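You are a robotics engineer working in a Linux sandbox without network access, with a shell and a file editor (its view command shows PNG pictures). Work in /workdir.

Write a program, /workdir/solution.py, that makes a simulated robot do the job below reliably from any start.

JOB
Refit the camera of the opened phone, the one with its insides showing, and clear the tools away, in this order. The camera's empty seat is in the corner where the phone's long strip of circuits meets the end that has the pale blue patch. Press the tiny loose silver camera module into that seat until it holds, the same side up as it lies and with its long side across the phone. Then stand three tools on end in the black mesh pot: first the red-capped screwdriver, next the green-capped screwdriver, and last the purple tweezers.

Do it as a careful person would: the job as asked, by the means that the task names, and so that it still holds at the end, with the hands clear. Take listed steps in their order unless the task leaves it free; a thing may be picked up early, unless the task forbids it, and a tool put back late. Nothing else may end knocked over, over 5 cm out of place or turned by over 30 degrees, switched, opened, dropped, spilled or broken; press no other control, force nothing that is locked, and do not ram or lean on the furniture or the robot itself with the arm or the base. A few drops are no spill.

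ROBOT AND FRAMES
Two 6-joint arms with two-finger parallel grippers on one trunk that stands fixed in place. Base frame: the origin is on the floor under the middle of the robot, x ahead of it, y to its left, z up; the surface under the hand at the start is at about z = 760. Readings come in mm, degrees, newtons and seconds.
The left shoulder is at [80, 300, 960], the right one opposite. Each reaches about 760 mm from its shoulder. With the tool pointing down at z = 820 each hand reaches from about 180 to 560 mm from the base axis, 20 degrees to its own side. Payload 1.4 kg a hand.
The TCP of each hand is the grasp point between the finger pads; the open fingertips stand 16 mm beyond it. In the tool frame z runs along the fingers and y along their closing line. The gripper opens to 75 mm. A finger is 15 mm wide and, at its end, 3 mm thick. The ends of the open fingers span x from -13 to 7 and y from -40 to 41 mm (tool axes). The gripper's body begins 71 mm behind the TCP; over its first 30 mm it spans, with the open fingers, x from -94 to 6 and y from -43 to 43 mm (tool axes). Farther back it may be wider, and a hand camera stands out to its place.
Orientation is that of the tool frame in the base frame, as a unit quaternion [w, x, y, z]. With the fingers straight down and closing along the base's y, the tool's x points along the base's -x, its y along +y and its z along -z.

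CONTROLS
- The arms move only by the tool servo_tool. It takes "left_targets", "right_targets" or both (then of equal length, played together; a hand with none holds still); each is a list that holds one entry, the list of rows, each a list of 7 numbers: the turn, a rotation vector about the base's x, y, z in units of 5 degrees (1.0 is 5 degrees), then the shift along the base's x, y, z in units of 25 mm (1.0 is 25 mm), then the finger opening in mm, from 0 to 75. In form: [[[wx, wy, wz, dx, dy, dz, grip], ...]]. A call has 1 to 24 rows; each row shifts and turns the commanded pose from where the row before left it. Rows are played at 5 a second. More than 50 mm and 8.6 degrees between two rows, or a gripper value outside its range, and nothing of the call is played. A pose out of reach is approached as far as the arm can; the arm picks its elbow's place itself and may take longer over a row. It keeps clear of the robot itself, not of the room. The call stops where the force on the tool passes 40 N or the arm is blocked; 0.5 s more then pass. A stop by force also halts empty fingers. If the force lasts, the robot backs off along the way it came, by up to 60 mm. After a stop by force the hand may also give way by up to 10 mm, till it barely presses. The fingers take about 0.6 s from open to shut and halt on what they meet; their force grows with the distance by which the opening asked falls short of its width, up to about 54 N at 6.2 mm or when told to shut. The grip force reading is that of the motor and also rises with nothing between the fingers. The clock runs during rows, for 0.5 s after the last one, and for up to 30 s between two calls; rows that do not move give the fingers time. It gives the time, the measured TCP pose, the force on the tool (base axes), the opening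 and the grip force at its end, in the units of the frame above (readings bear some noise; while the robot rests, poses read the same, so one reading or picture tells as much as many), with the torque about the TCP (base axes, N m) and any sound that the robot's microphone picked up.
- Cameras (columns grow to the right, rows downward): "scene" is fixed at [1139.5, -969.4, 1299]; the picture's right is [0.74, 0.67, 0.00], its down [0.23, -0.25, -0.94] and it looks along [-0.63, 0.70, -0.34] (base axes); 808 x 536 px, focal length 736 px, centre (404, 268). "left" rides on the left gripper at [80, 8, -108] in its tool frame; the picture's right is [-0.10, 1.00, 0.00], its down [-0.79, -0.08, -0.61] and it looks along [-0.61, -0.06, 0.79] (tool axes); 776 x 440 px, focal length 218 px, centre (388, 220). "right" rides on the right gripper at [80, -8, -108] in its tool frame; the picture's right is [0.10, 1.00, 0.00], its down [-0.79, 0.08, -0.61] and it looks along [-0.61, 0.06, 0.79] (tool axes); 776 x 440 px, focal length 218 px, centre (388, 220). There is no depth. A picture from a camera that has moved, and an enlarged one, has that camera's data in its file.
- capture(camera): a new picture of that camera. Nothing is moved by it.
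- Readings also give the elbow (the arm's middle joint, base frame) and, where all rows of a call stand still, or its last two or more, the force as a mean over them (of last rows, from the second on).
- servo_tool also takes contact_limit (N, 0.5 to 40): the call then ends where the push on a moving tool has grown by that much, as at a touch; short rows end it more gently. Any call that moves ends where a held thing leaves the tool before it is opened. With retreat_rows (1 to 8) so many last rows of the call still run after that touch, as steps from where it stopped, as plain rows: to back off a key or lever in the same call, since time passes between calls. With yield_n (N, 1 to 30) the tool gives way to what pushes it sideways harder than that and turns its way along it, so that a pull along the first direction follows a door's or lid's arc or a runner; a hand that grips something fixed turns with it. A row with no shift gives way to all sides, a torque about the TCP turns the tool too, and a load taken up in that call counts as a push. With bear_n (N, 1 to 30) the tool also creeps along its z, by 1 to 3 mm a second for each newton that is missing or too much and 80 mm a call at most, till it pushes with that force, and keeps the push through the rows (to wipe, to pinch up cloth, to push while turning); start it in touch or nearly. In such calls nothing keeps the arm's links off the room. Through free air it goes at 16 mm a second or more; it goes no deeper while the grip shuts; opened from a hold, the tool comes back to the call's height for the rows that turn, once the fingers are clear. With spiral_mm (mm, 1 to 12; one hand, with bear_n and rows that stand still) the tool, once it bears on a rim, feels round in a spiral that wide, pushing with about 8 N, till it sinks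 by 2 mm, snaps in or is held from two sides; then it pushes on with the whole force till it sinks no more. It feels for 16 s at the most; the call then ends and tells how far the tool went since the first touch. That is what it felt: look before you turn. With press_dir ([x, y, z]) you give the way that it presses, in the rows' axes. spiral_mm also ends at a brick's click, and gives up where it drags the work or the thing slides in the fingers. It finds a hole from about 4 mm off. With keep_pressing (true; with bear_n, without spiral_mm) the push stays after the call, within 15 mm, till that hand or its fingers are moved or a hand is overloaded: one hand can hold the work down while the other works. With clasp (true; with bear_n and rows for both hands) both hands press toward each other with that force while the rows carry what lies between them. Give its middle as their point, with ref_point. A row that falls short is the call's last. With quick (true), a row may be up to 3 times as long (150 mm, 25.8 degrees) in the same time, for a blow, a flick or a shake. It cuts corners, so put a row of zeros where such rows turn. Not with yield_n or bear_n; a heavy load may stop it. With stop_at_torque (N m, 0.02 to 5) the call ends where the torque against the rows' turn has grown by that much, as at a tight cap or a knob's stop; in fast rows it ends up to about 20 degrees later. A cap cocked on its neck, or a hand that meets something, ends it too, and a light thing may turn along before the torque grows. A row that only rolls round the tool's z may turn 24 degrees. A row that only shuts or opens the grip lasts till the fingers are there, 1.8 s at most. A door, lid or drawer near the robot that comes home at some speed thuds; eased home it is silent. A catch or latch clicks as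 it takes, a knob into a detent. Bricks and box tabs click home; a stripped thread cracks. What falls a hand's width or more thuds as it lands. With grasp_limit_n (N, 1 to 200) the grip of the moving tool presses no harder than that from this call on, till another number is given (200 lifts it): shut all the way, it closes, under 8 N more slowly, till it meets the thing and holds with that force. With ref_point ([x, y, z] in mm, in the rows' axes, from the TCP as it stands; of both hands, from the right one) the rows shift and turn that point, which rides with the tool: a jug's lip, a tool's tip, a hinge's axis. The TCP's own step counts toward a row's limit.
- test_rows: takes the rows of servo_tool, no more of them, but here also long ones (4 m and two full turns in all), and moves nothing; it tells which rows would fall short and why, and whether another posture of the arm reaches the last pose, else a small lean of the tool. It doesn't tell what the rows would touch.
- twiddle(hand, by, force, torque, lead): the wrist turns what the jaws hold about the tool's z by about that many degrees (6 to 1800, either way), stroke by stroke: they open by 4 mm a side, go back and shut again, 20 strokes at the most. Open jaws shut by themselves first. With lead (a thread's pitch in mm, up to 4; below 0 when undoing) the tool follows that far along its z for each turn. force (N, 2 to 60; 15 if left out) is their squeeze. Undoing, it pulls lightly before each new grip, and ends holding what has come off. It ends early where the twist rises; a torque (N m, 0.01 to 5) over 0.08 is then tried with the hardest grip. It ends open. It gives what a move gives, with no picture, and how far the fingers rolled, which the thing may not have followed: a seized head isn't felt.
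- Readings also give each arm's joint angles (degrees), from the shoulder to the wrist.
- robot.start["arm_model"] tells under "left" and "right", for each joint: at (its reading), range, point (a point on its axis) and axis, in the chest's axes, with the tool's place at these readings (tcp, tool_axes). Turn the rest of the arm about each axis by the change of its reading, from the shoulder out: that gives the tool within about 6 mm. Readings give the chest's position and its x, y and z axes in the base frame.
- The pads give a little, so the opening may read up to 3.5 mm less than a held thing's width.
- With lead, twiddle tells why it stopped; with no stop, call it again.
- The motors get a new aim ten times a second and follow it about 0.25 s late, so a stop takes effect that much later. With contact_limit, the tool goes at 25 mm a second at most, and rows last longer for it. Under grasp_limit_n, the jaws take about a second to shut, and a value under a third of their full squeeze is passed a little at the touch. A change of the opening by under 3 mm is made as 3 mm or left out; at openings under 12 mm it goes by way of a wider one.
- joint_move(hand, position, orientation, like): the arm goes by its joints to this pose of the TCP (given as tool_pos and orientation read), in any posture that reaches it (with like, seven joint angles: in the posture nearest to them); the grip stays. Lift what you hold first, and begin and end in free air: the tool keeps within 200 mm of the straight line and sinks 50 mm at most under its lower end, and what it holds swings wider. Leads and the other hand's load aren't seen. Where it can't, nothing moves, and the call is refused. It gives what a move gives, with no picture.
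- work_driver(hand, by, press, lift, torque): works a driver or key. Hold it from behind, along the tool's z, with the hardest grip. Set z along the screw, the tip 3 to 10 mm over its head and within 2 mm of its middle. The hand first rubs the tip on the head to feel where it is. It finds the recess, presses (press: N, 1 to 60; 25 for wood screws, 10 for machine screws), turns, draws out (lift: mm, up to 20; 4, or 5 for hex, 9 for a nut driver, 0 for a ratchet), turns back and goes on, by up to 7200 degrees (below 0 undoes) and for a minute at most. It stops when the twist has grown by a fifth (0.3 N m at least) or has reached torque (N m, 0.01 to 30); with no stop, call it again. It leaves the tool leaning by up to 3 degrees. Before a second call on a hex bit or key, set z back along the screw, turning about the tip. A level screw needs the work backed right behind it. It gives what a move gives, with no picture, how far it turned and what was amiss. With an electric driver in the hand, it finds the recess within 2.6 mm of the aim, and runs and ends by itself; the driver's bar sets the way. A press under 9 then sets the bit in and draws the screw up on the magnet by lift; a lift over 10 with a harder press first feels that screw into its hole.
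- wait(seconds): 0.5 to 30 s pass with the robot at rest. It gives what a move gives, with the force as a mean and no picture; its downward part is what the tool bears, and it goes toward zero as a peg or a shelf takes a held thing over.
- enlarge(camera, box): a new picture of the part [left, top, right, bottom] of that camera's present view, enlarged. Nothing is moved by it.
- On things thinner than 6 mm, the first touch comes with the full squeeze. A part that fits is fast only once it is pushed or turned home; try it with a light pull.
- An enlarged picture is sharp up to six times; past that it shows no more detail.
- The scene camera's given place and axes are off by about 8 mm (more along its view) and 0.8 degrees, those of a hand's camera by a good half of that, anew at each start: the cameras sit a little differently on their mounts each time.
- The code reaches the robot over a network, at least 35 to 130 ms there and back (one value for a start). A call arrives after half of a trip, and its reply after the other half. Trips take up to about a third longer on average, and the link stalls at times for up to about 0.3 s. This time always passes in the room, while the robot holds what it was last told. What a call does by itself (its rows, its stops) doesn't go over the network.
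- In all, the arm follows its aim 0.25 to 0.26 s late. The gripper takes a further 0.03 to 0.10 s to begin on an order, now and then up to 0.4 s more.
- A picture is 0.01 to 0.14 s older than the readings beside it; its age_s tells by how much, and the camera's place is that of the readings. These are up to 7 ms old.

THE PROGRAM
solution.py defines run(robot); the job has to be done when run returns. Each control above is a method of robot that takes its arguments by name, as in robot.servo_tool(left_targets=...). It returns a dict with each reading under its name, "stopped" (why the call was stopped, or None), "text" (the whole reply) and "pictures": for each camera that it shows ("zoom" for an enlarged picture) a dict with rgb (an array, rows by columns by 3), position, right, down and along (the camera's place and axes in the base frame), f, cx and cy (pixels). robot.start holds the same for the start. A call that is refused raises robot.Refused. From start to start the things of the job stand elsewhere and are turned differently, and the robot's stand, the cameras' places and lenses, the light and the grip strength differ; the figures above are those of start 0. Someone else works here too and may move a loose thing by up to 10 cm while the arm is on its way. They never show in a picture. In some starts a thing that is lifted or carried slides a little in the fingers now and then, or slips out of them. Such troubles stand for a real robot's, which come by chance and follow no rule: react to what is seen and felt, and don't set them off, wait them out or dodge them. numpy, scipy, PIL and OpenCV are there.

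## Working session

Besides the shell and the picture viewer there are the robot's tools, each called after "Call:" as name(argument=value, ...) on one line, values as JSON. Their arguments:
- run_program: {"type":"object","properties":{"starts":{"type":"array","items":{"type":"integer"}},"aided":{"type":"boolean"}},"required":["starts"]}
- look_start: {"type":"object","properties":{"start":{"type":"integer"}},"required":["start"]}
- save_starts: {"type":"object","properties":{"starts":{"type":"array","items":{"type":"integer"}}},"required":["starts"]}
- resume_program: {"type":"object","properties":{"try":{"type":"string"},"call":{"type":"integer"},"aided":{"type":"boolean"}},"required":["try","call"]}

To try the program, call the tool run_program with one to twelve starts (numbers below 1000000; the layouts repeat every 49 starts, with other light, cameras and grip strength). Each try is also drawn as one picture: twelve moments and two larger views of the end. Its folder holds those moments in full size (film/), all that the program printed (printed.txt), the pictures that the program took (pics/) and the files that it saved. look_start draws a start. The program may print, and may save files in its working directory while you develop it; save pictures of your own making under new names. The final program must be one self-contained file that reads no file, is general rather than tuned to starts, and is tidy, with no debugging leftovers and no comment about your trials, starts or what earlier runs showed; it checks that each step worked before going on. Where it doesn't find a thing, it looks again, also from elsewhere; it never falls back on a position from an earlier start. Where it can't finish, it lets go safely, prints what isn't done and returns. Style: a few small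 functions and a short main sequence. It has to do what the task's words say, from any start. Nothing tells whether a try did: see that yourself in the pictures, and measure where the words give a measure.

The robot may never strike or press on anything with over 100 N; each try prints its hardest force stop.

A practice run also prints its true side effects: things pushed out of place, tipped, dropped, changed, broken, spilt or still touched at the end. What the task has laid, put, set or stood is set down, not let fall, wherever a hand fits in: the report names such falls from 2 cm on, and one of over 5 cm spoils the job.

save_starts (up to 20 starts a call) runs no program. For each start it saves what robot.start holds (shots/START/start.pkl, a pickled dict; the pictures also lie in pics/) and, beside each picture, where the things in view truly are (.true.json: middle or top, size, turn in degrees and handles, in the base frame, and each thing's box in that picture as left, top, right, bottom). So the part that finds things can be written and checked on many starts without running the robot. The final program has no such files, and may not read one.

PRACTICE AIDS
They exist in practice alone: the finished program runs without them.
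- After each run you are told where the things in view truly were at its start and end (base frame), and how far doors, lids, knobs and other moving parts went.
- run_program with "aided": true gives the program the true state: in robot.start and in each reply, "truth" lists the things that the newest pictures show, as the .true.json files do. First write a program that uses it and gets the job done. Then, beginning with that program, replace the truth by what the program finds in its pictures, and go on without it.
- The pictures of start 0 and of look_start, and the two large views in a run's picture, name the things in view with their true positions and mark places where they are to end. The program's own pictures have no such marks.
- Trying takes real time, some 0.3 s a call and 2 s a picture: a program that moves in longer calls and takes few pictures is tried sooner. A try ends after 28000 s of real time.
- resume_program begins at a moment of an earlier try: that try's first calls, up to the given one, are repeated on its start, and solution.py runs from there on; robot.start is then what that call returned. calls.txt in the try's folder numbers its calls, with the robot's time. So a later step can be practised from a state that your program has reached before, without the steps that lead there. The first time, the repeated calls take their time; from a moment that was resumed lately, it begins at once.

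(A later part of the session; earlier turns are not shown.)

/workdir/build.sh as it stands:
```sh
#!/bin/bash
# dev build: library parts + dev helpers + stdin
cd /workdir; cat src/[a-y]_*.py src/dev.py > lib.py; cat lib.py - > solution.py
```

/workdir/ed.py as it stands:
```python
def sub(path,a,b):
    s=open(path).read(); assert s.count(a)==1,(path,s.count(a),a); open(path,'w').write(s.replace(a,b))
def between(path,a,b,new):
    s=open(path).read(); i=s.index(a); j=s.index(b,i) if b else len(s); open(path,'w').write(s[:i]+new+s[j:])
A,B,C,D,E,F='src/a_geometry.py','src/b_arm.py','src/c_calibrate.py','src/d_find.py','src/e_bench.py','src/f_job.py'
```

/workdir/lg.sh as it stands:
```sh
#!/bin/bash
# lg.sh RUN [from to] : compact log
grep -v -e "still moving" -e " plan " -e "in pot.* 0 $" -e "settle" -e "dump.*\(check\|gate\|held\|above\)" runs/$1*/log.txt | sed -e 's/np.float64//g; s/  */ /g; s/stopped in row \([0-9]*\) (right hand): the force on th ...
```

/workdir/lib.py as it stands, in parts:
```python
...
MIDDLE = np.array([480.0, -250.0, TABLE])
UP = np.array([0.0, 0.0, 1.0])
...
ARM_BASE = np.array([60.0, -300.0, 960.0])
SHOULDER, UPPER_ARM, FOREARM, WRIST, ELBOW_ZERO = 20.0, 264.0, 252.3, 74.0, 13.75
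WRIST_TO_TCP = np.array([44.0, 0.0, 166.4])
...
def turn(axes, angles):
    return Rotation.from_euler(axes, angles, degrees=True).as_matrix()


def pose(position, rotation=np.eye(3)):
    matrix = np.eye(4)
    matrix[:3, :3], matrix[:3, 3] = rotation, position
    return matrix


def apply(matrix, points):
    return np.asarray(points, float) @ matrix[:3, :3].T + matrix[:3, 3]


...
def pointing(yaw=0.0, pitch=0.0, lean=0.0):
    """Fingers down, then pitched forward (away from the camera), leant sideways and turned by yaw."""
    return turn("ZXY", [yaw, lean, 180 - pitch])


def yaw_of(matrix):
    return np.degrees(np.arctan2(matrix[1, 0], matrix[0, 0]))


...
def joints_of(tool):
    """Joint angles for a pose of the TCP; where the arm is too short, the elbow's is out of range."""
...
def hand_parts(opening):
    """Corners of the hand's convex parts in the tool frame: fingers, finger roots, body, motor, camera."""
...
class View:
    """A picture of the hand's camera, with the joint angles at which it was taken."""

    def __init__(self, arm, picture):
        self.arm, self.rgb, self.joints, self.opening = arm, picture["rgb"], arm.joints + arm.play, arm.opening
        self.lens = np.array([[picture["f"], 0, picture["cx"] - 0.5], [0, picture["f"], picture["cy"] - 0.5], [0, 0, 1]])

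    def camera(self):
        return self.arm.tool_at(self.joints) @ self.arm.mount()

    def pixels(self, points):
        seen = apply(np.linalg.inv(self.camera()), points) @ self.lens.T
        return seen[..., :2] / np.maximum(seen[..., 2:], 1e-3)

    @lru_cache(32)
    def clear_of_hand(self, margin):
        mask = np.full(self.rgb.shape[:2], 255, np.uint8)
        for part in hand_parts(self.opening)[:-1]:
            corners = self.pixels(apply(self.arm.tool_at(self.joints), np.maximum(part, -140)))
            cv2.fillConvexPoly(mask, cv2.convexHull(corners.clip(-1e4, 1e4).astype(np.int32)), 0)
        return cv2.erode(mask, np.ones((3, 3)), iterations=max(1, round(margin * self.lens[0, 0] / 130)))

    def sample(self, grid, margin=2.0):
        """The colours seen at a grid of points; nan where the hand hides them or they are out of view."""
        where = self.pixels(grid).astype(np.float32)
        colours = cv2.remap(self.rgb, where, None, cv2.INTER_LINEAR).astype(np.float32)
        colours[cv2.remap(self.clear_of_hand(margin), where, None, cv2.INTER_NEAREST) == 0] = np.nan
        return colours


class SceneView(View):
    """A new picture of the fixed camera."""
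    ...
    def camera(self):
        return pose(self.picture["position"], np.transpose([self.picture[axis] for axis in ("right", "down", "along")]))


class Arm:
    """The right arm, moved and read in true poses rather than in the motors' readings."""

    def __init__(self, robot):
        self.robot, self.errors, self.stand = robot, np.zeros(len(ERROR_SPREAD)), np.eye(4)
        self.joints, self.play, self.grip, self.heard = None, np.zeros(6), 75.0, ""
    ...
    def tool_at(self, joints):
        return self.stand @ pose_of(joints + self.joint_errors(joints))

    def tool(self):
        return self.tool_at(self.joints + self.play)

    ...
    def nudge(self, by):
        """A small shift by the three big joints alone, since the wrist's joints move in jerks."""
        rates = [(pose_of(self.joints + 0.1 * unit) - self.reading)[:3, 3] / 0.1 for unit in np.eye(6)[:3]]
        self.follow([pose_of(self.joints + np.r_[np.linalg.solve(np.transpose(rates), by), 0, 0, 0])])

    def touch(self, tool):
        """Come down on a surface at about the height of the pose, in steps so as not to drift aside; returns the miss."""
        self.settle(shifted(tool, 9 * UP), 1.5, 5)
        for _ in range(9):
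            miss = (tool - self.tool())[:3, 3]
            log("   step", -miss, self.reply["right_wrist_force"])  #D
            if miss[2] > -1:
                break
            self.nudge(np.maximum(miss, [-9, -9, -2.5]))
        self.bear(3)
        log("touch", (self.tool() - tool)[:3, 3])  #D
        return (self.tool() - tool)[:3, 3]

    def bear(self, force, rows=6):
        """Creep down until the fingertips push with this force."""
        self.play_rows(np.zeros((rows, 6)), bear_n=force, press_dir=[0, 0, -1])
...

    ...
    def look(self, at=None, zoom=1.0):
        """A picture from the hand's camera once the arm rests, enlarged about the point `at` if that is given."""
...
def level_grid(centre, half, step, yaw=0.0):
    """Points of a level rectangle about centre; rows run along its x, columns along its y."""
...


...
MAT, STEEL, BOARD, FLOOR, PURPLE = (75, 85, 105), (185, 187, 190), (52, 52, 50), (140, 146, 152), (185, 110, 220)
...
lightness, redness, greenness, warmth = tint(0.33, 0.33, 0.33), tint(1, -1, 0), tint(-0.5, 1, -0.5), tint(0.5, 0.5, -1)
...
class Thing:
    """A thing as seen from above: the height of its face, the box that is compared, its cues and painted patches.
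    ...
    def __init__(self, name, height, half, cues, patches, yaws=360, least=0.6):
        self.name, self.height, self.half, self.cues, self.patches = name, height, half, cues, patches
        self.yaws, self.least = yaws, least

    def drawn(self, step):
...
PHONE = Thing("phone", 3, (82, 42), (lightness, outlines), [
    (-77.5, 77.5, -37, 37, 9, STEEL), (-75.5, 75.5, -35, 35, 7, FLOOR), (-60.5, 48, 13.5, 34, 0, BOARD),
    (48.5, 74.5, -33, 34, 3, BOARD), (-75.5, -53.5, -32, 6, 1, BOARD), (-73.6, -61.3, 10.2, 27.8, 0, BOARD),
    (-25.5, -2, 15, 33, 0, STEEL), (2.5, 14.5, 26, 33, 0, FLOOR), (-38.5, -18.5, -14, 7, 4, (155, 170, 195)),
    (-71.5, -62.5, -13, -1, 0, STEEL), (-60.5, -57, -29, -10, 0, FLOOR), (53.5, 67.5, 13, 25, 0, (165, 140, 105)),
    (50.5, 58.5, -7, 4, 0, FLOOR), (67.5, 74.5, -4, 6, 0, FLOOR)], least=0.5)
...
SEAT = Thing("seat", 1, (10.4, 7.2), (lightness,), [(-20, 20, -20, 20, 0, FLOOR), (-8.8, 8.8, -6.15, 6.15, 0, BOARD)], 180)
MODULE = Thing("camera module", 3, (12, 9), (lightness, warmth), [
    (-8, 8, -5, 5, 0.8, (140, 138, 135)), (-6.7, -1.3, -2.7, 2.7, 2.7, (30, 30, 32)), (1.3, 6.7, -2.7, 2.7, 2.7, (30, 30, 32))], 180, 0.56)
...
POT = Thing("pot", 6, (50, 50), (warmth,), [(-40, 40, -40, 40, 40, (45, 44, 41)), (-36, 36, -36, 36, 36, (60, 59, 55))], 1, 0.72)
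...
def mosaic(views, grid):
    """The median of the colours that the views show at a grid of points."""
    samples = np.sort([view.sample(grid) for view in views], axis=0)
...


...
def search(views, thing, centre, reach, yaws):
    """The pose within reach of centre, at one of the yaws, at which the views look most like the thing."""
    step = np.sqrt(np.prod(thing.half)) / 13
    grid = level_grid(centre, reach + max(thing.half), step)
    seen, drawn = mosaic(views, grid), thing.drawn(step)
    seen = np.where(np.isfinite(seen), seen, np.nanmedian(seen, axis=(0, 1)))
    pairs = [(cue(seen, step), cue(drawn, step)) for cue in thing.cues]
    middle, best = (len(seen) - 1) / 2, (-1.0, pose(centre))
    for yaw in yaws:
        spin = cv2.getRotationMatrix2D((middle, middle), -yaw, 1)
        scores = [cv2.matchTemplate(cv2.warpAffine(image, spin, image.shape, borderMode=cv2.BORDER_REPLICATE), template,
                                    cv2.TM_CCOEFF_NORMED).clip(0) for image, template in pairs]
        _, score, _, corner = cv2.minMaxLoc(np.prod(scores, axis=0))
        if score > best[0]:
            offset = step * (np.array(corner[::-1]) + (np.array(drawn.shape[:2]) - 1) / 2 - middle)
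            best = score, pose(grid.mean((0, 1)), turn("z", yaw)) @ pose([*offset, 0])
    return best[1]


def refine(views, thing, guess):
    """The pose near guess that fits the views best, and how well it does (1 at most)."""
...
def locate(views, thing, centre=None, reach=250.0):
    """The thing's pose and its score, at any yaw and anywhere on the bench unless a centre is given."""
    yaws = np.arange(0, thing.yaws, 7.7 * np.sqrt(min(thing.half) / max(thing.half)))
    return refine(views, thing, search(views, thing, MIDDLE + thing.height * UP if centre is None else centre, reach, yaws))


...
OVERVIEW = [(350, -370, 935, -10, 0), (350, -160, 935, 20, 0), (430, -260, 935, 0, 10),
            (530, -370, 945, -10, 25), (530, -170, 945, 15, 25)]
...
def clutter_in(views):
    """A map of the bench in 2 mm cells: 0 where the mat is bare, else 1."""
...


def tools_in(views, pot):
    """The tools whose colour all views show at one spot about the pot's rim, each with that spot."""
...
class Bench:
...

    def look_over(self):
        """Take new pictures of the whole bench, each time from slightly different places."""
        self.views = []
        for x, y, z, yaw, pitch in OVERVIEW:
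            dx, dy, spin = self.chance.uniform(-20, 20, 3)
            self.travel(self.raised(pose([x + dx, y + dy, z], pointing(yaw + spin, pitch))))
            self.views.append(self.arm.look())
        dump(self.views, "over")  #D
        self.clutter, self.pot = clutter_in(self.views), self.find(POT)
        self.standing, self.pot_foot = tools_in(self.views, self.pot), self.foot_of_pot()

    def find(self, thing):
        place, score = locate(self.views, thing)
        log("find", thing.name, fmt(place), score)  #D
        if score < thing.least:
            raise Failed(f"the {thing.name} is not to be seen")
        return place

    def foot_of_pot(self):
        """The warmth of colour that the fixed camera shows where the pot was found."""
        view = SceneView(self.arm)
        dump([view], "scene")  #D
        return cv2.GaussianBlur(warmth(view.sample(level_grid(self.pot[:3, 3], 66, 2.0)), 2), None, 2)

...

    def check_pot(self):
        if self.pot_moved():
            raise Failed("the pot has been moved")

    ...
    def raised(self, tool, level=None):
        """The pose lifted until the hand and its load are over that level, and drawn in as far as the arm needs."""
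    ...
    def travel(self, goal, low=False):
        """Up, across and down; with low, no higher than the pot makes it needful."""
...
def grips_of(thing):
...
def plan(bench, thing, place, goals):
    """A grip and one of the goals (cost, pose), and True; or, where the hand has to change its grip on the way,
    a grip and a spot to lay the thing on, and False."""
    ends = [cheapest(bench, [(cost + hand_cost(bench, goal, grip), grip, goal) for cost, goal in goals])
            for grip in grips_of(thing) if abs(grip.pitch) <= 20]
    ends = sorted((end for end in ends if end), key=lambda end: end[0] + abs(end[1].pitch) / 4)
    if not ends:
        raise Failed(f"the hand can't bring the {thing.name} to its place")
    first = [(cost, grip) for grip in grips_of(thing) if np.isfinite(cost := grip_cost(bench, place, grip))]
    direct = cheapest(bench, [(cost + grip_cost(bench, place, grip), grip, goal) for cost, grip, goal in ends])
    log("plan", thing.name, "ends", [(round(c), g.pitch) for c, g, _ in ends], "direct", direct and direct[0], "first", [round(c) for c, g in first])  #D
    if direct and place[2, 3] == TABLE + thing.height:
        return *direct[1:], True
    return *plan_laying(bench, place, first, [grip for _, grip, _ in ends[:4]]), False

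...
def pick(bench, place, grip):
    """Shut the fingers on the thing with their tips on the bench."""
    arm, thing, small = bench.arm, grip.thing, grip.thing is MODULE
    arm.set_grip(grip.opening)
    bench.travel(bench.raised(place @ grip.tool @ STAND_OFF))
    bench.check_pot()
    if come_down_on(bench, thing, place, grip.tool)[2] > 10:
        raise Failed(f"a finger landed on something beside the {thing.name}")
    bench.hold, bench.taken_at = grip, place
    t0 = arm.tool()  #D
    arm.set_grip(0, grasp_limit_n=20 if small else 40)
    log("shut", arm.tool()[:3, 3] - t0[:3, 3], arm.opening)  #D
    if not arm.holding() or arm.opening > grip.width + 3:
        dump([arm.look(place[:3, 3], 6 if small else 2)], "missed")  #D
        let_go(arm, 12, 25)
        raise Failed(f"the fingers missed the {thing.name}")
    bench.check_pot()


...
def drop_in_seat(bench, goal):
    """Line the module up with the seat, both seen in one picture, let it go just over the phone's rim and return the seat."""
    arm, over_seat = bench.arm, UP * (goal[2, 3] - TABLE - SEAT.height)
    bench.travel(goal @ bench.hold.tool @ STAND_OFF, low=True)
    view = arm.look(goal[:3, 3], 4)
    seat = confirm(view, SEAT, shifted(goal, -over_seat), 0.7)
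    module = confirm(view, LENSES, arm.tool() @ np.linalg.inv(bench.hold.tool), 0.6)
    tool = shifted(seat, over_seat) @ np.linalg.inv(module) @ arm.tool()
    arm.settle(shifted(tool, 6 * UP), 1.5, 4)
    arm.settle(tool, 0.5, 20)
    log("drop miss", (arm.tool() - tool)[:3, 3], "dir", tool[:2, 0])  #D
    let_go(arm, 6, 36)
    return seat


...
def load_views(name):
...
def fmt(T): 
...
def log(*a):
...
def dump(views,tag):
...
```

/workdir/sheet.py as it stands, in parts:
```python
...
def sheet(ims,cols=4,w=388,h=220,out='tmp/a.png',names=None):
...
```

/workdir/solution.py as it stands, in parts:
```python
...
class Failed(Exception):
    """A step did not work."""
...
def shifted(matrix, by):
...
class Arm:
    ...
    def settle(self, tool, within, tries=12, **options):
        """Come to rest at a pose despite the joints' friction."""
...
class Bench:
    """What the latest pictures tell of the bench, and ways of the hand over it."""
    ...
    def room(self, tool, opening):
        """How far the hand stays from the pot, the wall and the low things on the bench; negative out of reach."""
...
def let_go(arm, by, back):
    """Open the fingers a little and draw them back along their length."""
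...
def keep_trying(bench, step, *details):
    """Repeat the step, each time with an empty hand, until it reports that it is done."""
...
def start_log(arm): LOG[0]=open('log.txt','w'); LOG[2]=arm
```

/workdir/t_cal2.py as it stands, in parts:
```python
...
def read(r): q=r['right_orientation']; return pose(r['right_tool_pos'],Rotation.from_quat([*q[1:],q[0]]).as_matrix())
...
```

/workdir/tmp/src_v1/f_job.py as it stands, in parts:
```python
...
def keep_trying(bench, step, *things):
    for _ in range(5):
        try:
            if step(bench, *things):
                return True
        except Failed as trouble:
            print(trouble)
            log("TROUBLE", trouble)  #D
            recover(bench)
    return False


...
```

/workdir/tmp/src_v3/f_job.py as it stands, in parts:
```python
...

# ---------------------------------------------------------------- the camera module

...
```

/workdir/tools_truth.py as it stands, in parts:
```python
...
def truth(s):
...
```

```bash
cd /workdir; ./lg.sh 019_start117 86 137 | grep -v -e dump -e bared | cut -c1-130; ./lg.sh 019_start117 370 392 | grep -v -e dump | cut -c1-200;  ./lg.sh 019_start120 156 156 | grep find; grep -h -B1 -A1 "confirm seat" runs/019_start{117,52}/log.txt | grep dump; grep -h "dump.*inserted" runs/019_start117/log.txt
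```

```text
89 find pot [ 601.21 -170.19 766. ] yaw 1.0 0.89
89 find phone [ 400.02 -130.62 763. ] yaw 170.6 0.68
89 find module [ 509.58 -174.98 763. ] yaw 7.2 0.79
89 module in seat [ 6.8 47.86 0. ] yaw 106.6
89 grip [ 0. -1.71 14.4 ] yaw -90.0 (20, 16, 28) goal [ 463.49 -160.43 772. ] yaw -99.4 True
100 confirm camera module [0.94 1.1 0. ] yaw 0.5 0.99
102 step [0.31 0.49 7.92] [0.4, 0.8, 1.4]
103 step [0.07 0.68 5.58] [-3.3, -1.9, 1.1]
104 step [-1.75 0.24 1.08] [-5.1, -1.6, 3.5]
104 step [-1.66 0.27 1.2 ] [-5.0, -1.2, 1.9]
105 step [-1.49 0.31 1.2 ] [2.5, 0.5, 3.1]
106 step [-1.44 0.2 1.08] [-10.9, -2.2, 3.1]
107 step [-1.32 0.22 1.2 ] [-7.2, -1.7, 3.5]
108 step [-1.14 0.26 1.15] [-8.4, -1.0, 4.6]
108 step [-1.05 0.29 1.42] [-1.5, -0.7, 4.8]
111 bear 3 tip [ 508.29 -169.8 763.22] w 27.6 [-7.5, -0.5, 5.8] []
111 touch [-1.11 0.29 0.84]
113 shut [ 9.93 2.92 -0.02] 15.7
113 travel 785.0 [ 455.38 -159.08 815.96] yaw 170.6
126 confirm seat [0.41 1. 0. ] yaw -1.4 0.69
126 TROUBLE the seat is not where it should be [] [ 454.19 -159.91 814.7 ] yaw 171.0 15.7
126 travel 785.0 [ 490.78 -211.52 797.4 ] yaw -62.8
137 TROUBLE stopped in row 23 (right hand): the held thing left the tool  [ 478.39 -191.3 814.11] yaw -107.8 0.0
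374 above [ 0. 0. 135.81]
375 pot bared 0
380 lowered 25 [ 0.61 -0.31 24.77] 7.0 []
380 lowered 25 [ 0.61 -0.31 24.77] 7.0 []
384 lowered 0 [ 6.99 1.45 16.58] 7.0 []
386 lowered 0 [ 0.45 0.42 -12.36] 7.0 ["CONTACT r2 
388 pot bared 165
156 find pot [ 579.98 -146.11 766. ] yaw -0.3 0.91
156 find phone [ 290.81 -501.08 763. ] yaw -95.4 0.23
126 dump 7 confirm
189 dump 14 confirm
234 dump 17 confirm
292 dump 26 inserted
388 dump 37 inserted
666 dump 63 inserted
```

```bash
cd /workdir; grep -e settle -e lowered runs/019_start117/log.txt | awk '$1>=376 && $1<=388' | cut -c1-260; cat > t_ph.py <<'E'
from lib import *
from sheet import sheet
import glob
fs=sorted(glob.glob('runs/019_start120/v*_over.pkl'))[:3]; ims=[]
for f in fs:
    arm,V,D=load_views(f); ims.append(np.uint8(np.nan_to_num(mosaic(V,level_grid([400,-130,763],130,0.7))))[::-1,::-1,::-1].copy()); p,s=locate(V,PHONE); print(fmt(p),s, refine(V,PHONE,pose([366,-114,763],turn('z',-176)))[1])
for r,n in (('117',7),('52',17),('117',37)):
    arm,V,D=load_views(glob.glob(f'runs/019_start{r}/v%03d_*.pkl'%n)[0]); ims.append(V[0].rgb[...,::-1].copy())
sheet(ims,3,520,330)
E
python t_ph.py
```

```text
380 lowered 25 [ 0.61 -0.31 24.77] 7.0 []
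380 lowered 25 [ 0.61 -0.31 24.77] 7.0 []
384 lowered 0 [ 6.99  1.45 16.58] 7.0 []
386 lowered 0 [  0.45   0.42 -12.36] 7.0 ["stopped in row 2 (right hand): the force on the tool changed by as much as was asked; the commanded pose now lies on the row's line, as far along as the tool got"]
[ 369.42 -114.48  763.  ] yaw -175.9 0.61354683238553 0.614211150655155
[ 290.81 -501.08  763.  ] yaw -95.4 0.2270727119716919 0.6085170847465977
[ 368.4  -115.22  763.  ] yaw -175.8 0.595713981004946 0.5952147227702277
```

View /workdir/tmp/a.png

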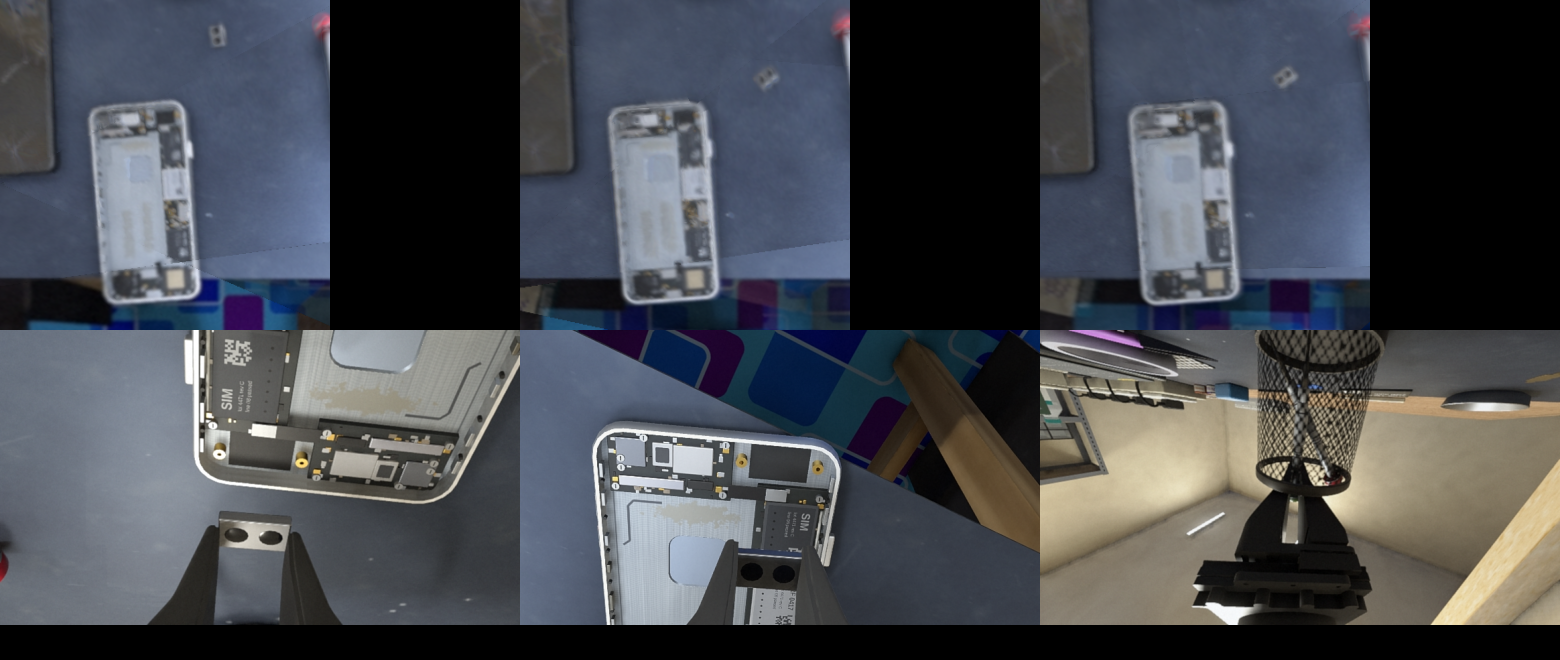

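```bash
cd /workdir; cat > t_posts.py <<'E'
from lib import *
import glob,re
from sheet import sheet
items=[]
for d in sorted(glob.glob('runs/01[789]_*')):
    L=open(d+'/log.txt').read().split('\n'); 
    for i,l in enumerate(L):
        m=re.match(r'\d+ grip .*goal \[(.*)\] yaw (\S+) True',l)
        if m: goal=pose([float(x) for x in m[1].split()],turn('z',float(m[2])))
        m=re.match(r'\d+ dump (\d+) (seat|confirm)',l)
        if m and (m[2]=='seat' or 'confirm seat' in L[i-1]):
            g=goal.copy(); g[2,3]=761; items.append((d[5:],glob.glob(d+'/v%03d_*.pkl'%int(m[1]))[0],g))
ims=[]
GOLD=(190,155,70)
for name,f,g in items:
    arm,V,D=load_views(f); v=V[0]
    seat,s=refine([v],SEAT,search([v],SEAT,g[:3,3],9,[yaw_of(g)])); ray=seat[:3,3]-v.camera()[:3,3]; t=(seat[:3,:3].T@ray)[:2]/-ray[2]
    POSTS=Thing('posts',1,(15,5),(warmth,),[(-20,20,-20,20,0,FLOOR),(-12.8,-9.4,-1.7,1.7,1.7,GOLD),(9.4,12.8,-1.7,1.7,1.7,GOLD)],180)
    q,s2=refine([v],POSTS,search([v],POSTS,g[:3,3],9,[yaw_of(g)])); o=np.linalg.inv(seat)@q
    fs=[max(refine([v],T,search([v],T,apply(g,[a,b,0]),9,[yaw_of(g)]))[1] for a,b in ((22,0),(-22,0),(0,22),(0,-22),(25,25),(-25,25),(25,-25),(-25,-25))) for T in (SEAT,POSTS)]
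    print(name,'%.2f %.2f'%(s,s2),'tan',t,'posts',o[:2,3],'%.1f'%yaw_of(o),'false',np.array(fs))
    ims.append(np.uint8(np.nan_to_num(v.sample(apply(seat,level_grid([0,0,0],(18,11),.1))))).transpose(1,0,2)[...,::-1].copy())
sheet(ims,5,310,190)
E
python t_posts.py 2>&1 | grep -v -i -e warn -e stddev
```

```text
017_start52 0.93 0.86 tan [-0.54 -0.13] posts [-1.03 -0.25] -0.2 false [0.57 0.81]
017_start80 0.56 0.62 tan [-0.09  0.28] posts [  6.28 -12.93] 1.7 false [0.79 0.65]
017_start80 0.92 0.77 tan [0.5  0.08] posts [0.49 0.27] 0.0 false [0.63 0.77]
018_start100 0.93 0.82 tan [ 0.07 -0.44] posts [ 0.19 -0.8 ] 0.3 false [0.53 0.82]
018_start110 0.87 0.85 tan [-0.03  0.13] posts [0.02 0.24] 0.2 false [0.78 0.85]
018_start50 0.97 0.85 tan [-0.06  0.25] posts [-0.16  0.52] 0.3 false [0.65 0.56]
019_start117 0.69 0.66 tan [-0.06  0.94] posts [-0.28  0.22] -3.3 false [0.48 0.66]
019_start117 0.92 0.78 tan [-0.93 -0.06] posts [-2.2  -0.11] -0.1 false [0.52 0.84]
019_start120 0.93 0.84 tan [-0.47 -0.05] posts [-0.91 -0.12] 0.0 false [0.66 0.85]
019_start130 0.94 0.84 tan [-0.47 -0.07] posts [-0.91 -0.16] -0.2 false [0.52 0.88]
019_start142 0.96 0.84 tan [0.48 0.05] posts [0.96 0.1 ] 0.0 false [0.56 0.61]
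019_start52 0.72 0.85 tan [-0.05  0.46] posts [-0.14  0.49] -0.7 false [0.66 0.61]
```

View /workdir/tmp/a.png

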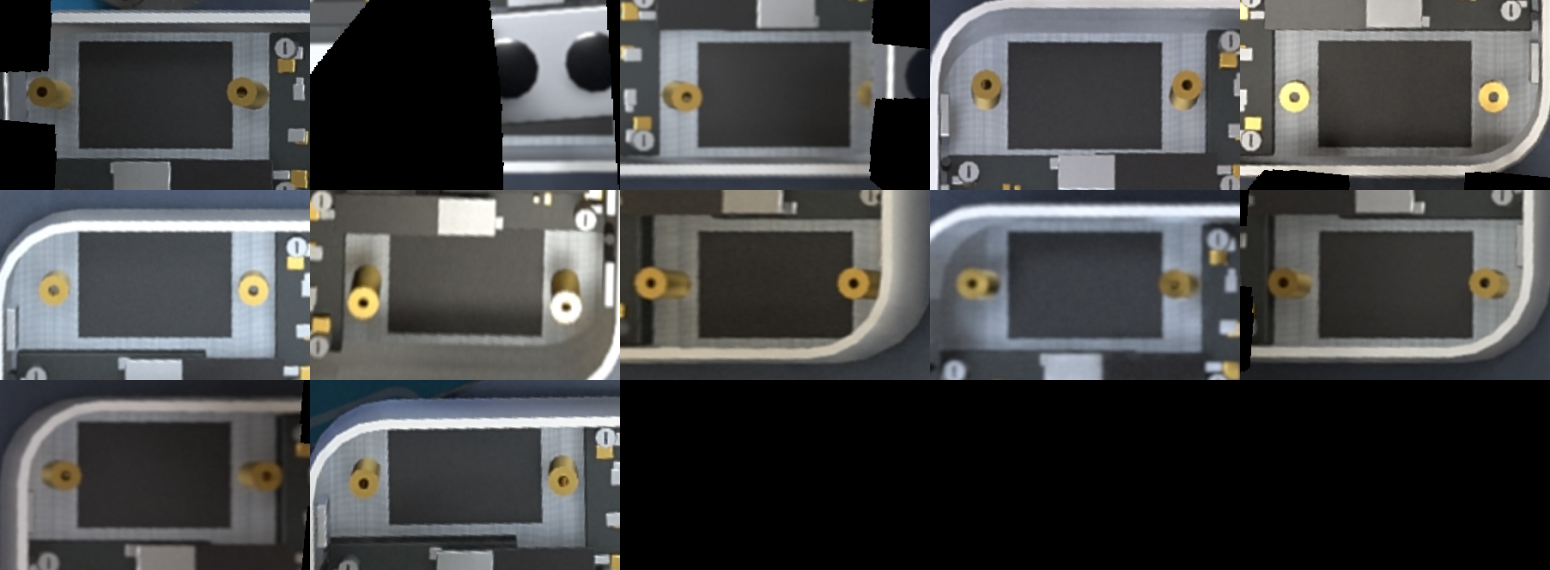

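```bash
cd /workdir; cat > t_ph2.py <<'E'
from lib import *
import glob
def cands(views, thing, centre, reach, step, dyaw):
    grid = level_grid(centre, reach + max(thing.half), step)
    seen, drawn = mosaic(views, grid), thing.drawn(step)
    seen = np.where(np.isfinite(seen), seen, np.nanmedian(seen, axis=(0, 1)))
    pairs = [(cue(seen, step), cue(drawn, step)) for cue in thing.cues]
    middle=(len(seen) - 1) / 2; out=[]
    for yaw in np.arange(0,thing.yaws,dyaw):
        spin = cv2.getRotationMatrix2D((middle, middle), -yaw, 1)
        scores = [cv2.matchTemplate(cv2.warpAffine(image, spin, image.shape, borderMode=cv2.BORDER_REPLICATE), template,cv2.TM_CCOEFF_NORMED).clip(0) for image, template in pairs]
        _, score, _, corner = cv2.minMaxLoc(np.prod(scores, axis=0))
        offset = step * (np.array(corner[::-1]) + (np.array(drawn.shape[:2]) - 1) / 2 - middle)
        out.append((score**.5, pose(grid.mean((0, 1)), turn("z", yaw)) @ pose([*offset, 0])))
    return out
R={}
for d in sorted(glob.glob('runs/01[89]_*')):
    fs=sorted(glob.glob(d+'/v*_over.pkl'))[:4]; true=None
    for f in fs:
        arm,V,D=load_views(f)
        if true is None: true=locate(V,PHONE)[0]
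        for step,dy in ((4.5,5.5),(3,3.7),(2.5,3)):
            t=time.time(); c=cands(V,PHONE,MIDDLE+3*UP,250,step,dy); ok=lambda p: np.linalg.norm((p-true)[:3,3])<12 and p[:3,0]@true[:3,0]>.95
            R.setdefault(step,[]).append((max([s for s,p in c if ok(p)],default=0),max(s for s,p in c if not ok(p)),time.time()-t))
for k,v in R.items(): v=np.array(v); print(k,'true',v[:,0].min(),np.median(v[:,0]),'false',v[:,1].max(),'margin',np.sort(v[:,0]-v[:,1])[:5],'t',v[:,2].mean())
P=np.array([pickle.load(open(f'shots/{s}/start.pkl','rb'))['pictures']['scene']['position'] for s in range(49)]); print(P.min(0),P.max(0),(P[:,1]>0).sum())
E
python t_ph2.py
```

```text
4.5 true 0.5438996711909512 0.6545766309027787 false 0.6333929155163724 margin [0.   0.01 0.02 0.02 0.05] t 0.10939264959759182
3 true 0.6315719076415752 0.7323351772721356 false 0.5351033149768403 margin [0.17 0.18 0.19 0.21 0.21] t 0.2710445125897725
2.5 true 0.6386333535619272 0.7460009493319525 false 0.5161662295635977 margin [0.19 0.21 0.22 0.23 0.23] t 0.6481875446107652
[ -444.6 -1354.9  1101.3] [1667.5  219.3 1442.9] 7
```

```bash
cd /workdir; python - <<'X'
from ed import *
sub(D,'''        self.yaws, self.least = yaws, least
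''','''        self.step, self.least = min(2.7, np.sqrt(np.prod(half)) / 13), least
        self.yaws = np.arange(0, yaws, 100 * self.step / max(half))
''')
sub(D,'    step = np.sqrt(np.prod(thing.half)) / 13\n','    step = thing.step\n')
sub(D,'''    yaws = np.arange(0, thing.yaws, 7.7 * np.sqrt(min(thing.half) / max(thing.half)))
    return refine(views, thing, search(views, thing, MIDDLE + thing.height * UP if centre is None else centre, reach, yaws))''',
'''    centre = MIDDLE + thing.height * UP if centre is None else centre
    return refine(views, thing, search(views, thing, centre, reach, thing.yaws))''')
sub(B,'''    @lru_cache(32)
    def clear_of_hand(self, margin):
        mask = np.full(self.rgb.shape[:2], 255, np.uint8)
        for part in hand_parts(self.opening)[:-1]:
            corners = self.pixels(apply(self.arm.tool_at(self.joints), np.maximum(part, -140)))
            cv2.fillConvexPoly(mask, cv2.convexHull(corners.clip(-1e4, 1e4).astype(np.int32)), 0)''','''    def parts_in_view(self):
        return [apply(self.arm.tool_at(self.joints), np.maximum(part, -140)) for part in hand_parts(self.opening)[:-1]]

    @lru_cache(32)
    def clear_of_robot(self, margin):
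        mask = np.full(self.rgb.shape[:2], 255, np.uint8)
        for part in self.parts_in_view():
            cv2.fillConvexPoly(mask, cv2.convexHull(self.pixels(part).clip(-1e4, 1e4).astype(np.int32)), 0)''')
sub(B,'self.clear_of_hand(margin)','self.clear_of_robot(margin)')
sub(B,'nan where the hand hides them','nan where the robot hides them')
sub(B,'''("right", "down", "along")]))
''','''("right", "down", "along")]))

    def parts_in_view(self):
        tool, (swing, lift) = self.arm.tool_at(self.joints), self.joints[:2]
        elbow = ARM_BASE + turn("ZY", [swing, lift]) @ UP * UPPER_ARM
        wrist = apply(tool, -WRIST_TO_TCP - [[0, 0, WRIST], [0, 0, 0]])
        return [[ARM_BASE, elbow], [elbow, *wrist], *(apply(tool, part) for part in hand_parts(self.opening))]
''')
between(B,'        for _ in range(9):','        self.bear(3)','''        for _ in range(5):
            miss = (tool - self.tool())[:3, 3]
            log("   step", -miss, self.reply["right_wrist_force"])  #D
            if miss[2] > -2.5:
                break
            self.nudge([*miss[:2], -2.5])
''')
between(E,'    def look_over','    def find(','''    def look_over(self):
        """Take new pictures of the whole bench, each time from slightly different places."""
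        self.views, scene = [], None
        for x, y, z, yaw, pitch in OVERVIEW:
            dx, dy, spin = self.chance.uniform(-20, 20, 3)
            self.travel(self.raised(pose([x + dx, y + dy, z], pointing(yaw + spin, pitch))))
            self.views.append(self.arm.look())
            scene = scene or SceneView(self.arm)
        dump(self.views, "over")  #D
        self.clutter, self.pot = clutter_in(self.views), self.find(POT)
        self.standing, self.pot_foot = tools_in(self.views, self.pot), self.foot_of_pot(scene, 8.0)
        log("foot seen", np.isfinite(self.pot_foot).mean())  #D

''')
between(E,'    def foot_of_pot','    def check_pot','''    def foot_of_pot(self, scene, margin):
        """The warmth of colour that the fixed camera shows where the pot was found."""
        dump([scene], "scene")  #D
        return cv2.GaussianBlur(warmth(scene.sample(level_grid(self.pot[:3, 3], 66, 2.0), margin), 2), (9, 9), 2)

    def pot_moved(self):
        """Whether the blue mat now shows where the pot stood."""
        bared = (self.pot_foot - self.foot_of_pot(SceneView(self.arm), 0.0) > 0.1).sum()
        log("pot bared", bared)  #D
        return bared > 350

''')
sub(E,'for grip in grips_of(thing) if abs(grip.pitch) <= 20]','for grip in grips_of(thing) if grip.pitch <= (10 if thing is MODULE else 20)]')
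sub(F,'-over_seat), 0.7)','-over_seat), 0.6, 6.0)')
sub(F,'''    t0 = arm.tool()  #D
''','''    t0 = arm.tool()  #D
    arm.nudge(5 * UP)
''')
X
./build.sh </dev/null; cat > t_mask.py <<'E'
from lib import *
from sheet import sheet
from tools_truth import truth
class R: pass
ims=[];names=[];seen=[]
for s in range(49):
    r=R(); r.start=pickle.load(open(f'shots/{s}/start.pkl','rb')); r.capture=lambda camera: r.start
    arm=Arm(r); v=SceneView(arm); m=v.clear_of_robot(8.0); im=v.rgb[...,::-1].copy(); im[m==0]=im[m==0]//2+np.uint8([0,0,100])
    c=[*truth(s)['pen pot']['centre'][:2],766]; g=level_grid(c,40,2.0)
    T=pose([350,-370,935],pointing(-10)); arm.joints=joints_of(T); v2=SceneView(arm); seen.append(np.isfinite(v2.sample(g,8.0)).mean())
    if v.picture['position'][0]<300 or s<2: ims.append(im); names.append(str(s))
print(np.round(seen,1)); sheet(ims[:8],4,380,252,names=names[:8])
E
python t_mask.py
```

```text
[1.  1.  1.  1.  1.  1.  1.  1.  1.  1.  1.  1.  1.  1.  1.  1.  1.  1.  1.  1.  0.9 1.  1.  1.  1.  0.8 1.  1.  1.  1.  1.  1.  1.  0.  1.  1.  1.  1.  1.  0.  0.8 0.  1.  1.  1.  1.  1.  1.  1. ]
```

View /workdir/tmp/a.png

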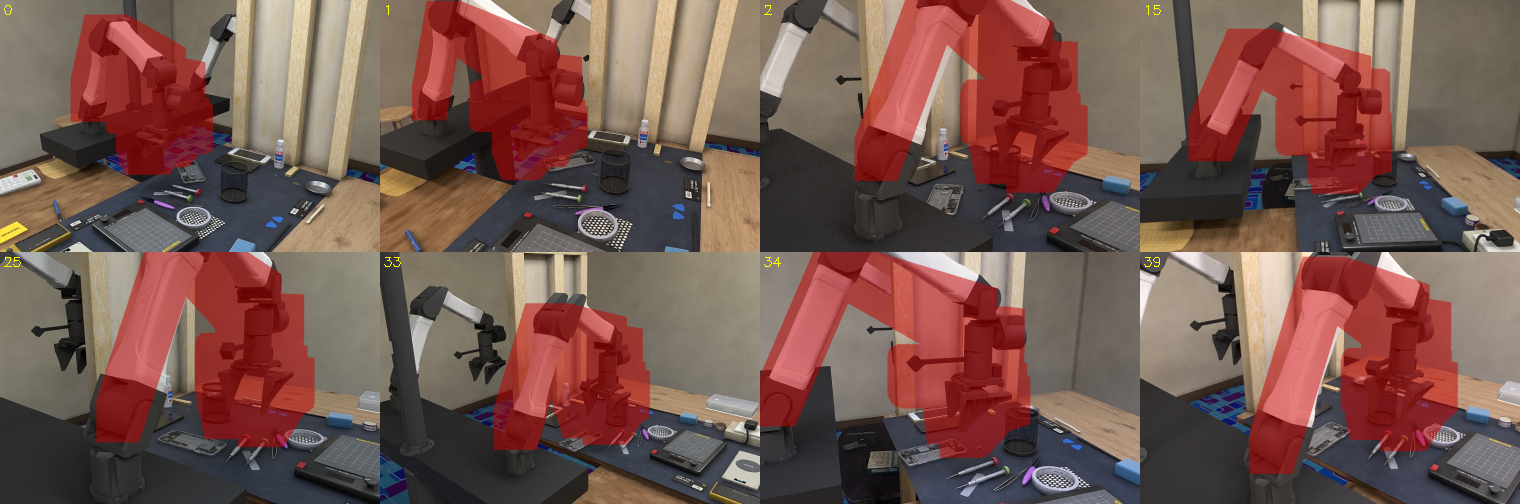

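```bash
cd /workdir; python - <<'X'
from ed import *
sub(E,'in OVERVIEW:','in OVERVIEW[::self.chance.choice([1, -1])]:')
X
cat > sab.txt <<'E'
# sabotaged drops: offsets in the phone frame from the seat (x along the phone, y across), yaw
SAB=[(60,-25,30),(35,2,0),(2,-22,50),(100,-48,0)]
_drop=drop_in_seat
_phone=[None]
_find=Bench.find
def find(self,thing):
    p=_find(self,thing)
    if thing is PHONE: _phone[0]=p
    return p
Bench.find=find
def drop_in_seat(bench,goal):
    if not SAB: return _drop(bench,goal)
    x,y,a=SAB.pop(0); g=shifted(goal,_phone[0][:3,:3]@[x,y,3])
    if bench.room(g@pose([0,0,0],turn('z',a))@bench.hold.tool,20)>5: g=g@pose([0,0,0],turn('z',a))
    log('SABOTAGE',x,y,a,fmt(g))
    bench.travel(shifted(g@bench.hold.tool,15*UP),low=True); bench.arm.settle(g@bench.hold.tool,1.,6); let_go(bench.arm,6,36)
    dump([bench.arm.look(g[:3,3],4)],'sab')
    raise Failed('sab')
def run(robot):
    bench = Bench(Arm(robot)); start_log(bench.arm)
    keep_trying(bench,learn_arm)
    print(keep_trying(bench,refit_camera) or keep_trying(bench,refit_camera))
E
./build.sh < sab.txt; sed -i 's/            print(f"{str(trouble).*/            pass/' solution.py
```

```text
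(no output)
```

Call:
run_program(starts=[13,130])

```text
start 13: the program ran to its end; ended at 1109 s after 878 calls; force stops 1, the hardest at 40 N; side effects: none; picture: runs/020_start13/film.png
truly, at the start (base frame, mm): opened phone middle [309.0, -148.0, 763.0], turned 179.0 degrees; red-capped screwdriver middle [378.0, -267.0, 766.0], turned 87.0 degrees; pen pot middle [545.0, -193.0, 809.0], turned 8.0 degrees; green-capped screwdriver middle [382.0, -310.0, 766.0], turned 87.0 degrees; purple tweezers middle [331.0, -376.0, 764.0], turned 172.0 degrees; green swivel cap middle [443.0, -302.0, 770.0], turned to -2.9 degrees (shut 0.0, open 360.0); steel pry card middle [363.0, -310.0, 760.0], turned -138.0 degrees; red swivel cap middle [439.0, -259.0, 770.0], turned to -2.9 degrees (shut 0.0, open 360.0); steel tweezers leg middle [448.0, -329.0, 763.0], turned to -0.0 degrees (shut 0.0, open 1.0); steel tweezers middle [443.0, -325.0, 763.0], turned -154.0 degrees; purple tweezers leg middle [333.0, -379.0, 764.0], turned to -0.0 degrees (shut 0.0, open 1.0); heating plate switch middle [363.0, -418.0, 780.0], turned to -11.0 degrees (shut -11.0, open 11.0); opened phone side key middle [349.0, -186.0, 764.0], slid to -0.0 (shut 0.0, open 1.0); tape roll middle [516.0, -370.0, 770.0], turned -160.0 degrees; camera module middle [440.0, -170.0, 761.0], turned -82.0 degrees; bubble wrap middle [532.0, -366.0, 761.0], its own corners [[483.0, -314.0, 761.0], [477.0, -410.0, 761.0], [580.0, -418.0, 761.0], [587.0, -322.0, 761.0]], 100% lying open
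truly, at the end (base frame, mm): opened phone middle [293.0, -144.0, 763.0], turned -169.0 degrees; red-capped screwdriver middle [378.0, -267.0, 766.0], turned 87.0 degrees; pen pot middle [545.0, -193.0, 809.0], turned 8.0 degrees; green-capped screwdriver middle [382.0, -310.0, 766.0], turned 87.0 degrees; purple tweezers middle [331.0, -376.0, 764.0], turned 172.0 degrees; camera module middle [364.0, -149.0, 763.0], turned -167.0 degrees; opened phone side key middle [340.0, -173.0, 764.0], slid to -0.0 (shut 0.0, open 1.0); red swivel cap middle [439.0, -259.0, 770.0], turned to -2.9 degrees (shut 0.0, open 360.0); cracked black phone side key middle [442.0, -39.0, 764.0], slid to -0.0 (shut 0.0, open 1.0); steel pry card middle [363.0, -310.0, 760.0], turned -138.0 degrees; cracked black phone middle [405.0, -4.0, 764.0], turned -88.0 degrees; green swivel cap middle [443.0, -302.0, 770.0], turned to -2.9 degrees (shut 0.0, open 360.0); steel tweezers middle [443.0, -325.0, 763.0], turned -154.0 degrees; steel tweezers leg middle [448.0, -329.0, 763.0], turned to -0.0 degrees (shut 0.0, open 1.0); purple tweezers leg middle [333.0, -379.0, 764.0], turned to -0.0 degrees (shut 0.0, open 1.0); white phone middle [406.0, 79.0, 765.0], turned -85.0 degrees
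truly, parts that move: green swivel cap turns from 0 (shut) to 360 (open) degrees: -2.9 at the start, -2.9 to -2.9 on the way, -2.9 at the end; red swivel cap turns from 0 (shut) to 360 (open) degrees: -2.9 at the start, -2.9 to -2.9 on the way, -2.9 at the end; steel tweezers leg turns from 0 (shut) to 1 (open) degrees: -0 at the start, -0 to -0 on the way, -0 at the end; purple tweezers leg turns from 0 (shut) to 1 (open) degrees: -0 at the start, -0 to -0 on the way, -0 at the end; heating plate switch turns from -11 (shut) to 11 (open) degrees: -11 at the start, -11 to -11 on the way, -11 at the end; opened phone side key slides from 0 (shut) to 1 (open) mm: -0 at the start, -0 to -0 on the way, -0 at the end; cracked black phone side key slides from 0 (shut) to 1 (open) mm: -0 at the start, -0 to -0 on the way, -0 at the end; white phone side key slides from 0 (shut) to 1 (open) mm: -0 at the start, -0 to -0 on the way, -0 at the end
True

start 130: the program ran to its end; ended at 1650 s after 1236 calls; force stops 0; side effects: none; picture: runs/020_start130/film.png
truly, at the start (base frame, mm): opened phone middle [406.0, -166.0, 763.0], turned -174.0 degrees; red-capped screwdriver middle [478.0, -267.0, 766.0], turned 87.0 degrees; pen pot middle [617.0, -167.0, 809.0], turned 114.0 degrees; green-capped screwdriver middle [482.0, -310.0, 766.0], turned 87.0 degrees; purple tweezers middle [603.0, -313.0, 766.0], turned 39.0 degrees; steel pry card middle [463.0, -310.0, 760.0], turned -138.0 degrees; heating plate switch middle [463.0, -418.0, 780.0], turned to -11.0 degrees (shut -11.0, open 11.0); green swivel cap middle [543.0, -302.0, 770.0], turned to -2.9 degrees (shut 0.0, open 360.0); red swivel cap middle [539.0, -259.0, 770.0],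 turned to -2.9 degrees (shut 0.0, open 360.0); steel tweezers leg middle [548.0, -329.0, 763.0], turned to -0.0 degrees (shut 0.0, open 1.0); steel tweezers middle [543.0, -325.0, 763.0], turned -154.0 degrees; camera module middle [540.0, -170.0, 761.0], turned -82.0 degrees; purple tweezers leg middle [599.0, -313.0, 766.0], turned to -0.0 degrees (shut 0.0, open 1.0); tape roll middle [616.0, -370.0, 770.0], turned -160.0 degrees; heating plate dial middle [464.0, -541.0, 788.0], turned to 0.0 degrees (shut 0.0, open 240.0); bubble wrap middle [632.0, -366.0, 761.0], its own corners [[583.0, -314.0, 761.0], [577.0, -410.0, 761.0], [681.0, -418.0, 761.0], [687.0, -322.0, 761.0]], 100% lying open
truly, at the end (base frame, mm): opened phone middle [408.0, -166.0, 763.0], turned -173.0 degrees; red-capped screwdriver middle [478.0, -267.0, 766.0], turned 87.0 degrees; pen pot middle [617.0, -167.0, 809.0], turned 114.0 degrees; green-capped screwdriver middle [482.0, -310.0, 766.0], turned 87.0 degrees; purple tweezers middle [603.0, -313.0, 766.0], turned 39.0 degrees; camera module middle [456.0, -162.0, 763.0], turned -166.0 degrees; red swivel cap middle [539.0, -259.0, 770.0], turned to -3.0 degrees (shut 0.0, open 360.0); cracked black phone side key middle [542.0, -39.0, 764.0], slid to -0.0 (shut 0.0, open 1.0); steel pry card middle [463.0, -310.0, 760.0], turned -138.0 degrees; green swivel cap middle [543.0, -302.0, 770.0], turned to -2.9 degrees (shut 0.0, open 360.0); cracked black phone middle [505.0, -4.0, 764.0], turned -88.0 degrees; steel tweezers middle [543.0, -325.0, 763.0], turned -154.0 degrees; steel tweezers leg middle [548.0, -329.0, 763.0], turned to -0.0 degrees (shut 0.0, open 1.0); purple tweezers leg middle [599.0, -313.0, 766.0], turned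 to -0.0 degrees (shut 0.0, open 1.0); white phone middle [506.0, 79.0, 765.0], turned -85.0 degrees; yellowed phone case middle [506.0, 79.0, 765.0], turned -85.0 degrees
truly, parts that move: heating plate switch turns from -11 (shut) to 11 (open) degrees: -11 at the start, -11 to -11 on the way, -11 at the end; green swivel cap turns from 0 (shut) to 360 (open) degrees: -2.9 at the start, -2.9 to -2.9 on the way, -2.9 at the end; red swivel cap turns from 0 (shut) to 360 (open) degrees: -2.9 at the start, -3 to -2.9 on the way, -3 at the end; steel tweezers leg turns from 0 (shut) to 1 (open) degrees: -0 at the start, -0 to -0 on the way, -0 at the end; purple tweezers leg turns from 0 (shut) to 1 (open) degrees: -0 at the start, -0 to -0 on the way, -0 at the end; heating plate dial turns from 0 (shut) to 240 (open) degrees: 0 at the start, 0 to 0 on the way, 0 at the end; white phone side key slides from 0 (shut) to 1 (open) mm: -0 at the start, -0 to -0 on the way, -0 at the end; opened phone side key slides from 0 (shut) to 1 (open) mm: -0 at the start, -0 to -0 on the way, -0 at the end
False
```

```bash
cd /workdir; for s in 13 130; do echo == $s; ./lg.sh 020_start$s | grep -e SABOT -e TROUBLE -e " touch " -e " shut " -e " grip " -e snap -e "seek mod" | sed -e 's/ \[\] .*//; s/goal.*yaw [-0-9.]* //; s/grip \[.*\] yaw/grip/; s/the camera module/m/; s/camera module//; s/seek module \[.*\] yaw [-0-9.]*/seek/; s/SABOTAGE \(.*\) \[.*/\nSAB \1/; s/TROUBLE/!/' | cut -d' ' -f2- | awk '{ if ($0==p) n++; else {printf "%s | ", substr($0,1,60)}; p=$0 } END{print ""}' | cut -c1-2300; done; python show.py 4 390 020_start13:sab,missed 020_start130:sab
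```

```text
== 13

== 130
grip 180.0 (36, 10, 22) False | touch [ 0.7 -0.15 -0.46] | shut [3.35 1.01 1.03] 9.4 | touch [-0.17 0.34 0.09] | grip -0.0 (0, 10, 22) True | touch [-1.96 -0.73 0.28] | shut [ 4. 1.68 -0.52] 9.6 |  | 60 -25 30 | ! sab | grip -0.0 (0, 10, 22) True | touch [0.3 0.64 0.9 ] | shut [ 2.86 0.83 -0.25] 9.4 |  | 35 2 0 | ! sab | seek 0.89 | grip 90.0 (0, 16, 28) False | touch [-0.12 0.03 1.18] | shut [ 0.65 -0.71 0.37] 15.6 | touch [-0.56 -0.1 -0.08] | grip -0.0 (0, 10, 22) True | touch [-2.79 0.11 -0.23] | shut [ 4.43 0.37 -0.24] 9.4 |  | 2 -22 50 | ! sab | seek 0.98 | grip 180.0 (0, 10, 22) False | touch [ 0.06 -0.18 4.86] | shut [4.63 1.66 0.26] 0.0 | ! the fingers missed m | seek 0.98 | grip 180.0 (0, 10, 22) False | touch [-0.46 -0.51 4.91] | shut [ 5.15 1.92 -0.01] 0.0 | ! the fingers missed m | seek 0.98 | grip 180.0 (0, 10, 22) False | touch [-0.31 -0.75 4.81] | shut [ 5.66 1.78 -0.01] 0.0 | ! the fingers missed m | seek 0.98 | grip 180.0 (0, 10, 22) False | touch [-0.46 -0.49 5. ] | shut [ 5.49 2.02 -0.47] 0.0 | ! the fingers missed m | seek 0.97 | grip 180.0 (0, 10, 22) False | touch [-0.31 -0.43 4.99] | shut [ 3.46 1.07 -0.1 ] 0.0 | ! the fingers missed m | seek 0.98 | grip -0.0 (10, 10, 22) False | touch [ 0.56 -0.26 4.5 ] | shut [ 3.76 0.94 -0.07] 0.0 | ! the fingers missed m | seek 0.96 | grip -0.0 (0, 10, 22) False | touch [-0.19 0.36 4.91] | shut [ 5.29 1.61 -0.29] 0.0 | ! the fingers missed m | seek 0.97 | grip 180.0 (0, 10, 22) False | touch [-0.52 0.3 4.97] | shut [ 4.2 0.06 -2.59] 0.0 | ! the fingers missed m | seek 0.97 | grip 180.0 (0, 10, 22) False | touch [-1.12 -1.35 2.15] | shut [ 3.55 1.45 -0.03] 0.0 | ! the fingers missed m | seek 0.96 | grip 180.0 (0, 10, 22) False | touch [ 0.91 -0.6 1.88] | shut [4.46 1.83 0.01] 0.0 | ! the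 fingers missed m | seek 0.96 | grip 180.0 (0, 10, 22) False | touch [-0.75 -0.9 2.03] | shut [ 3.77 1.19 -0.07] 0.0 | ! the fingers missed m | seek 0.97 | grip -0.0 (0, 10, 22) False | touch [-0.19 0.33 1.76] | shut [4.23 0.94 0.12] 0.0 | ! the fingers missed m | seek 0.97 | grip 180.0 (0, 10, 22) False | touch [-1.1 -1.2 2.16] | shut [ 3.05 0.97 -0.37] 0.0 | ! the fingers missed m | seek 0.97 | grip 180.0 (10, 10, 22) False | touch [-0.81 -0.42 1.57] | shut [ 4.64 1.39 -0.14] 0.0 | ! the fingers missed m | seek 0.95 
```

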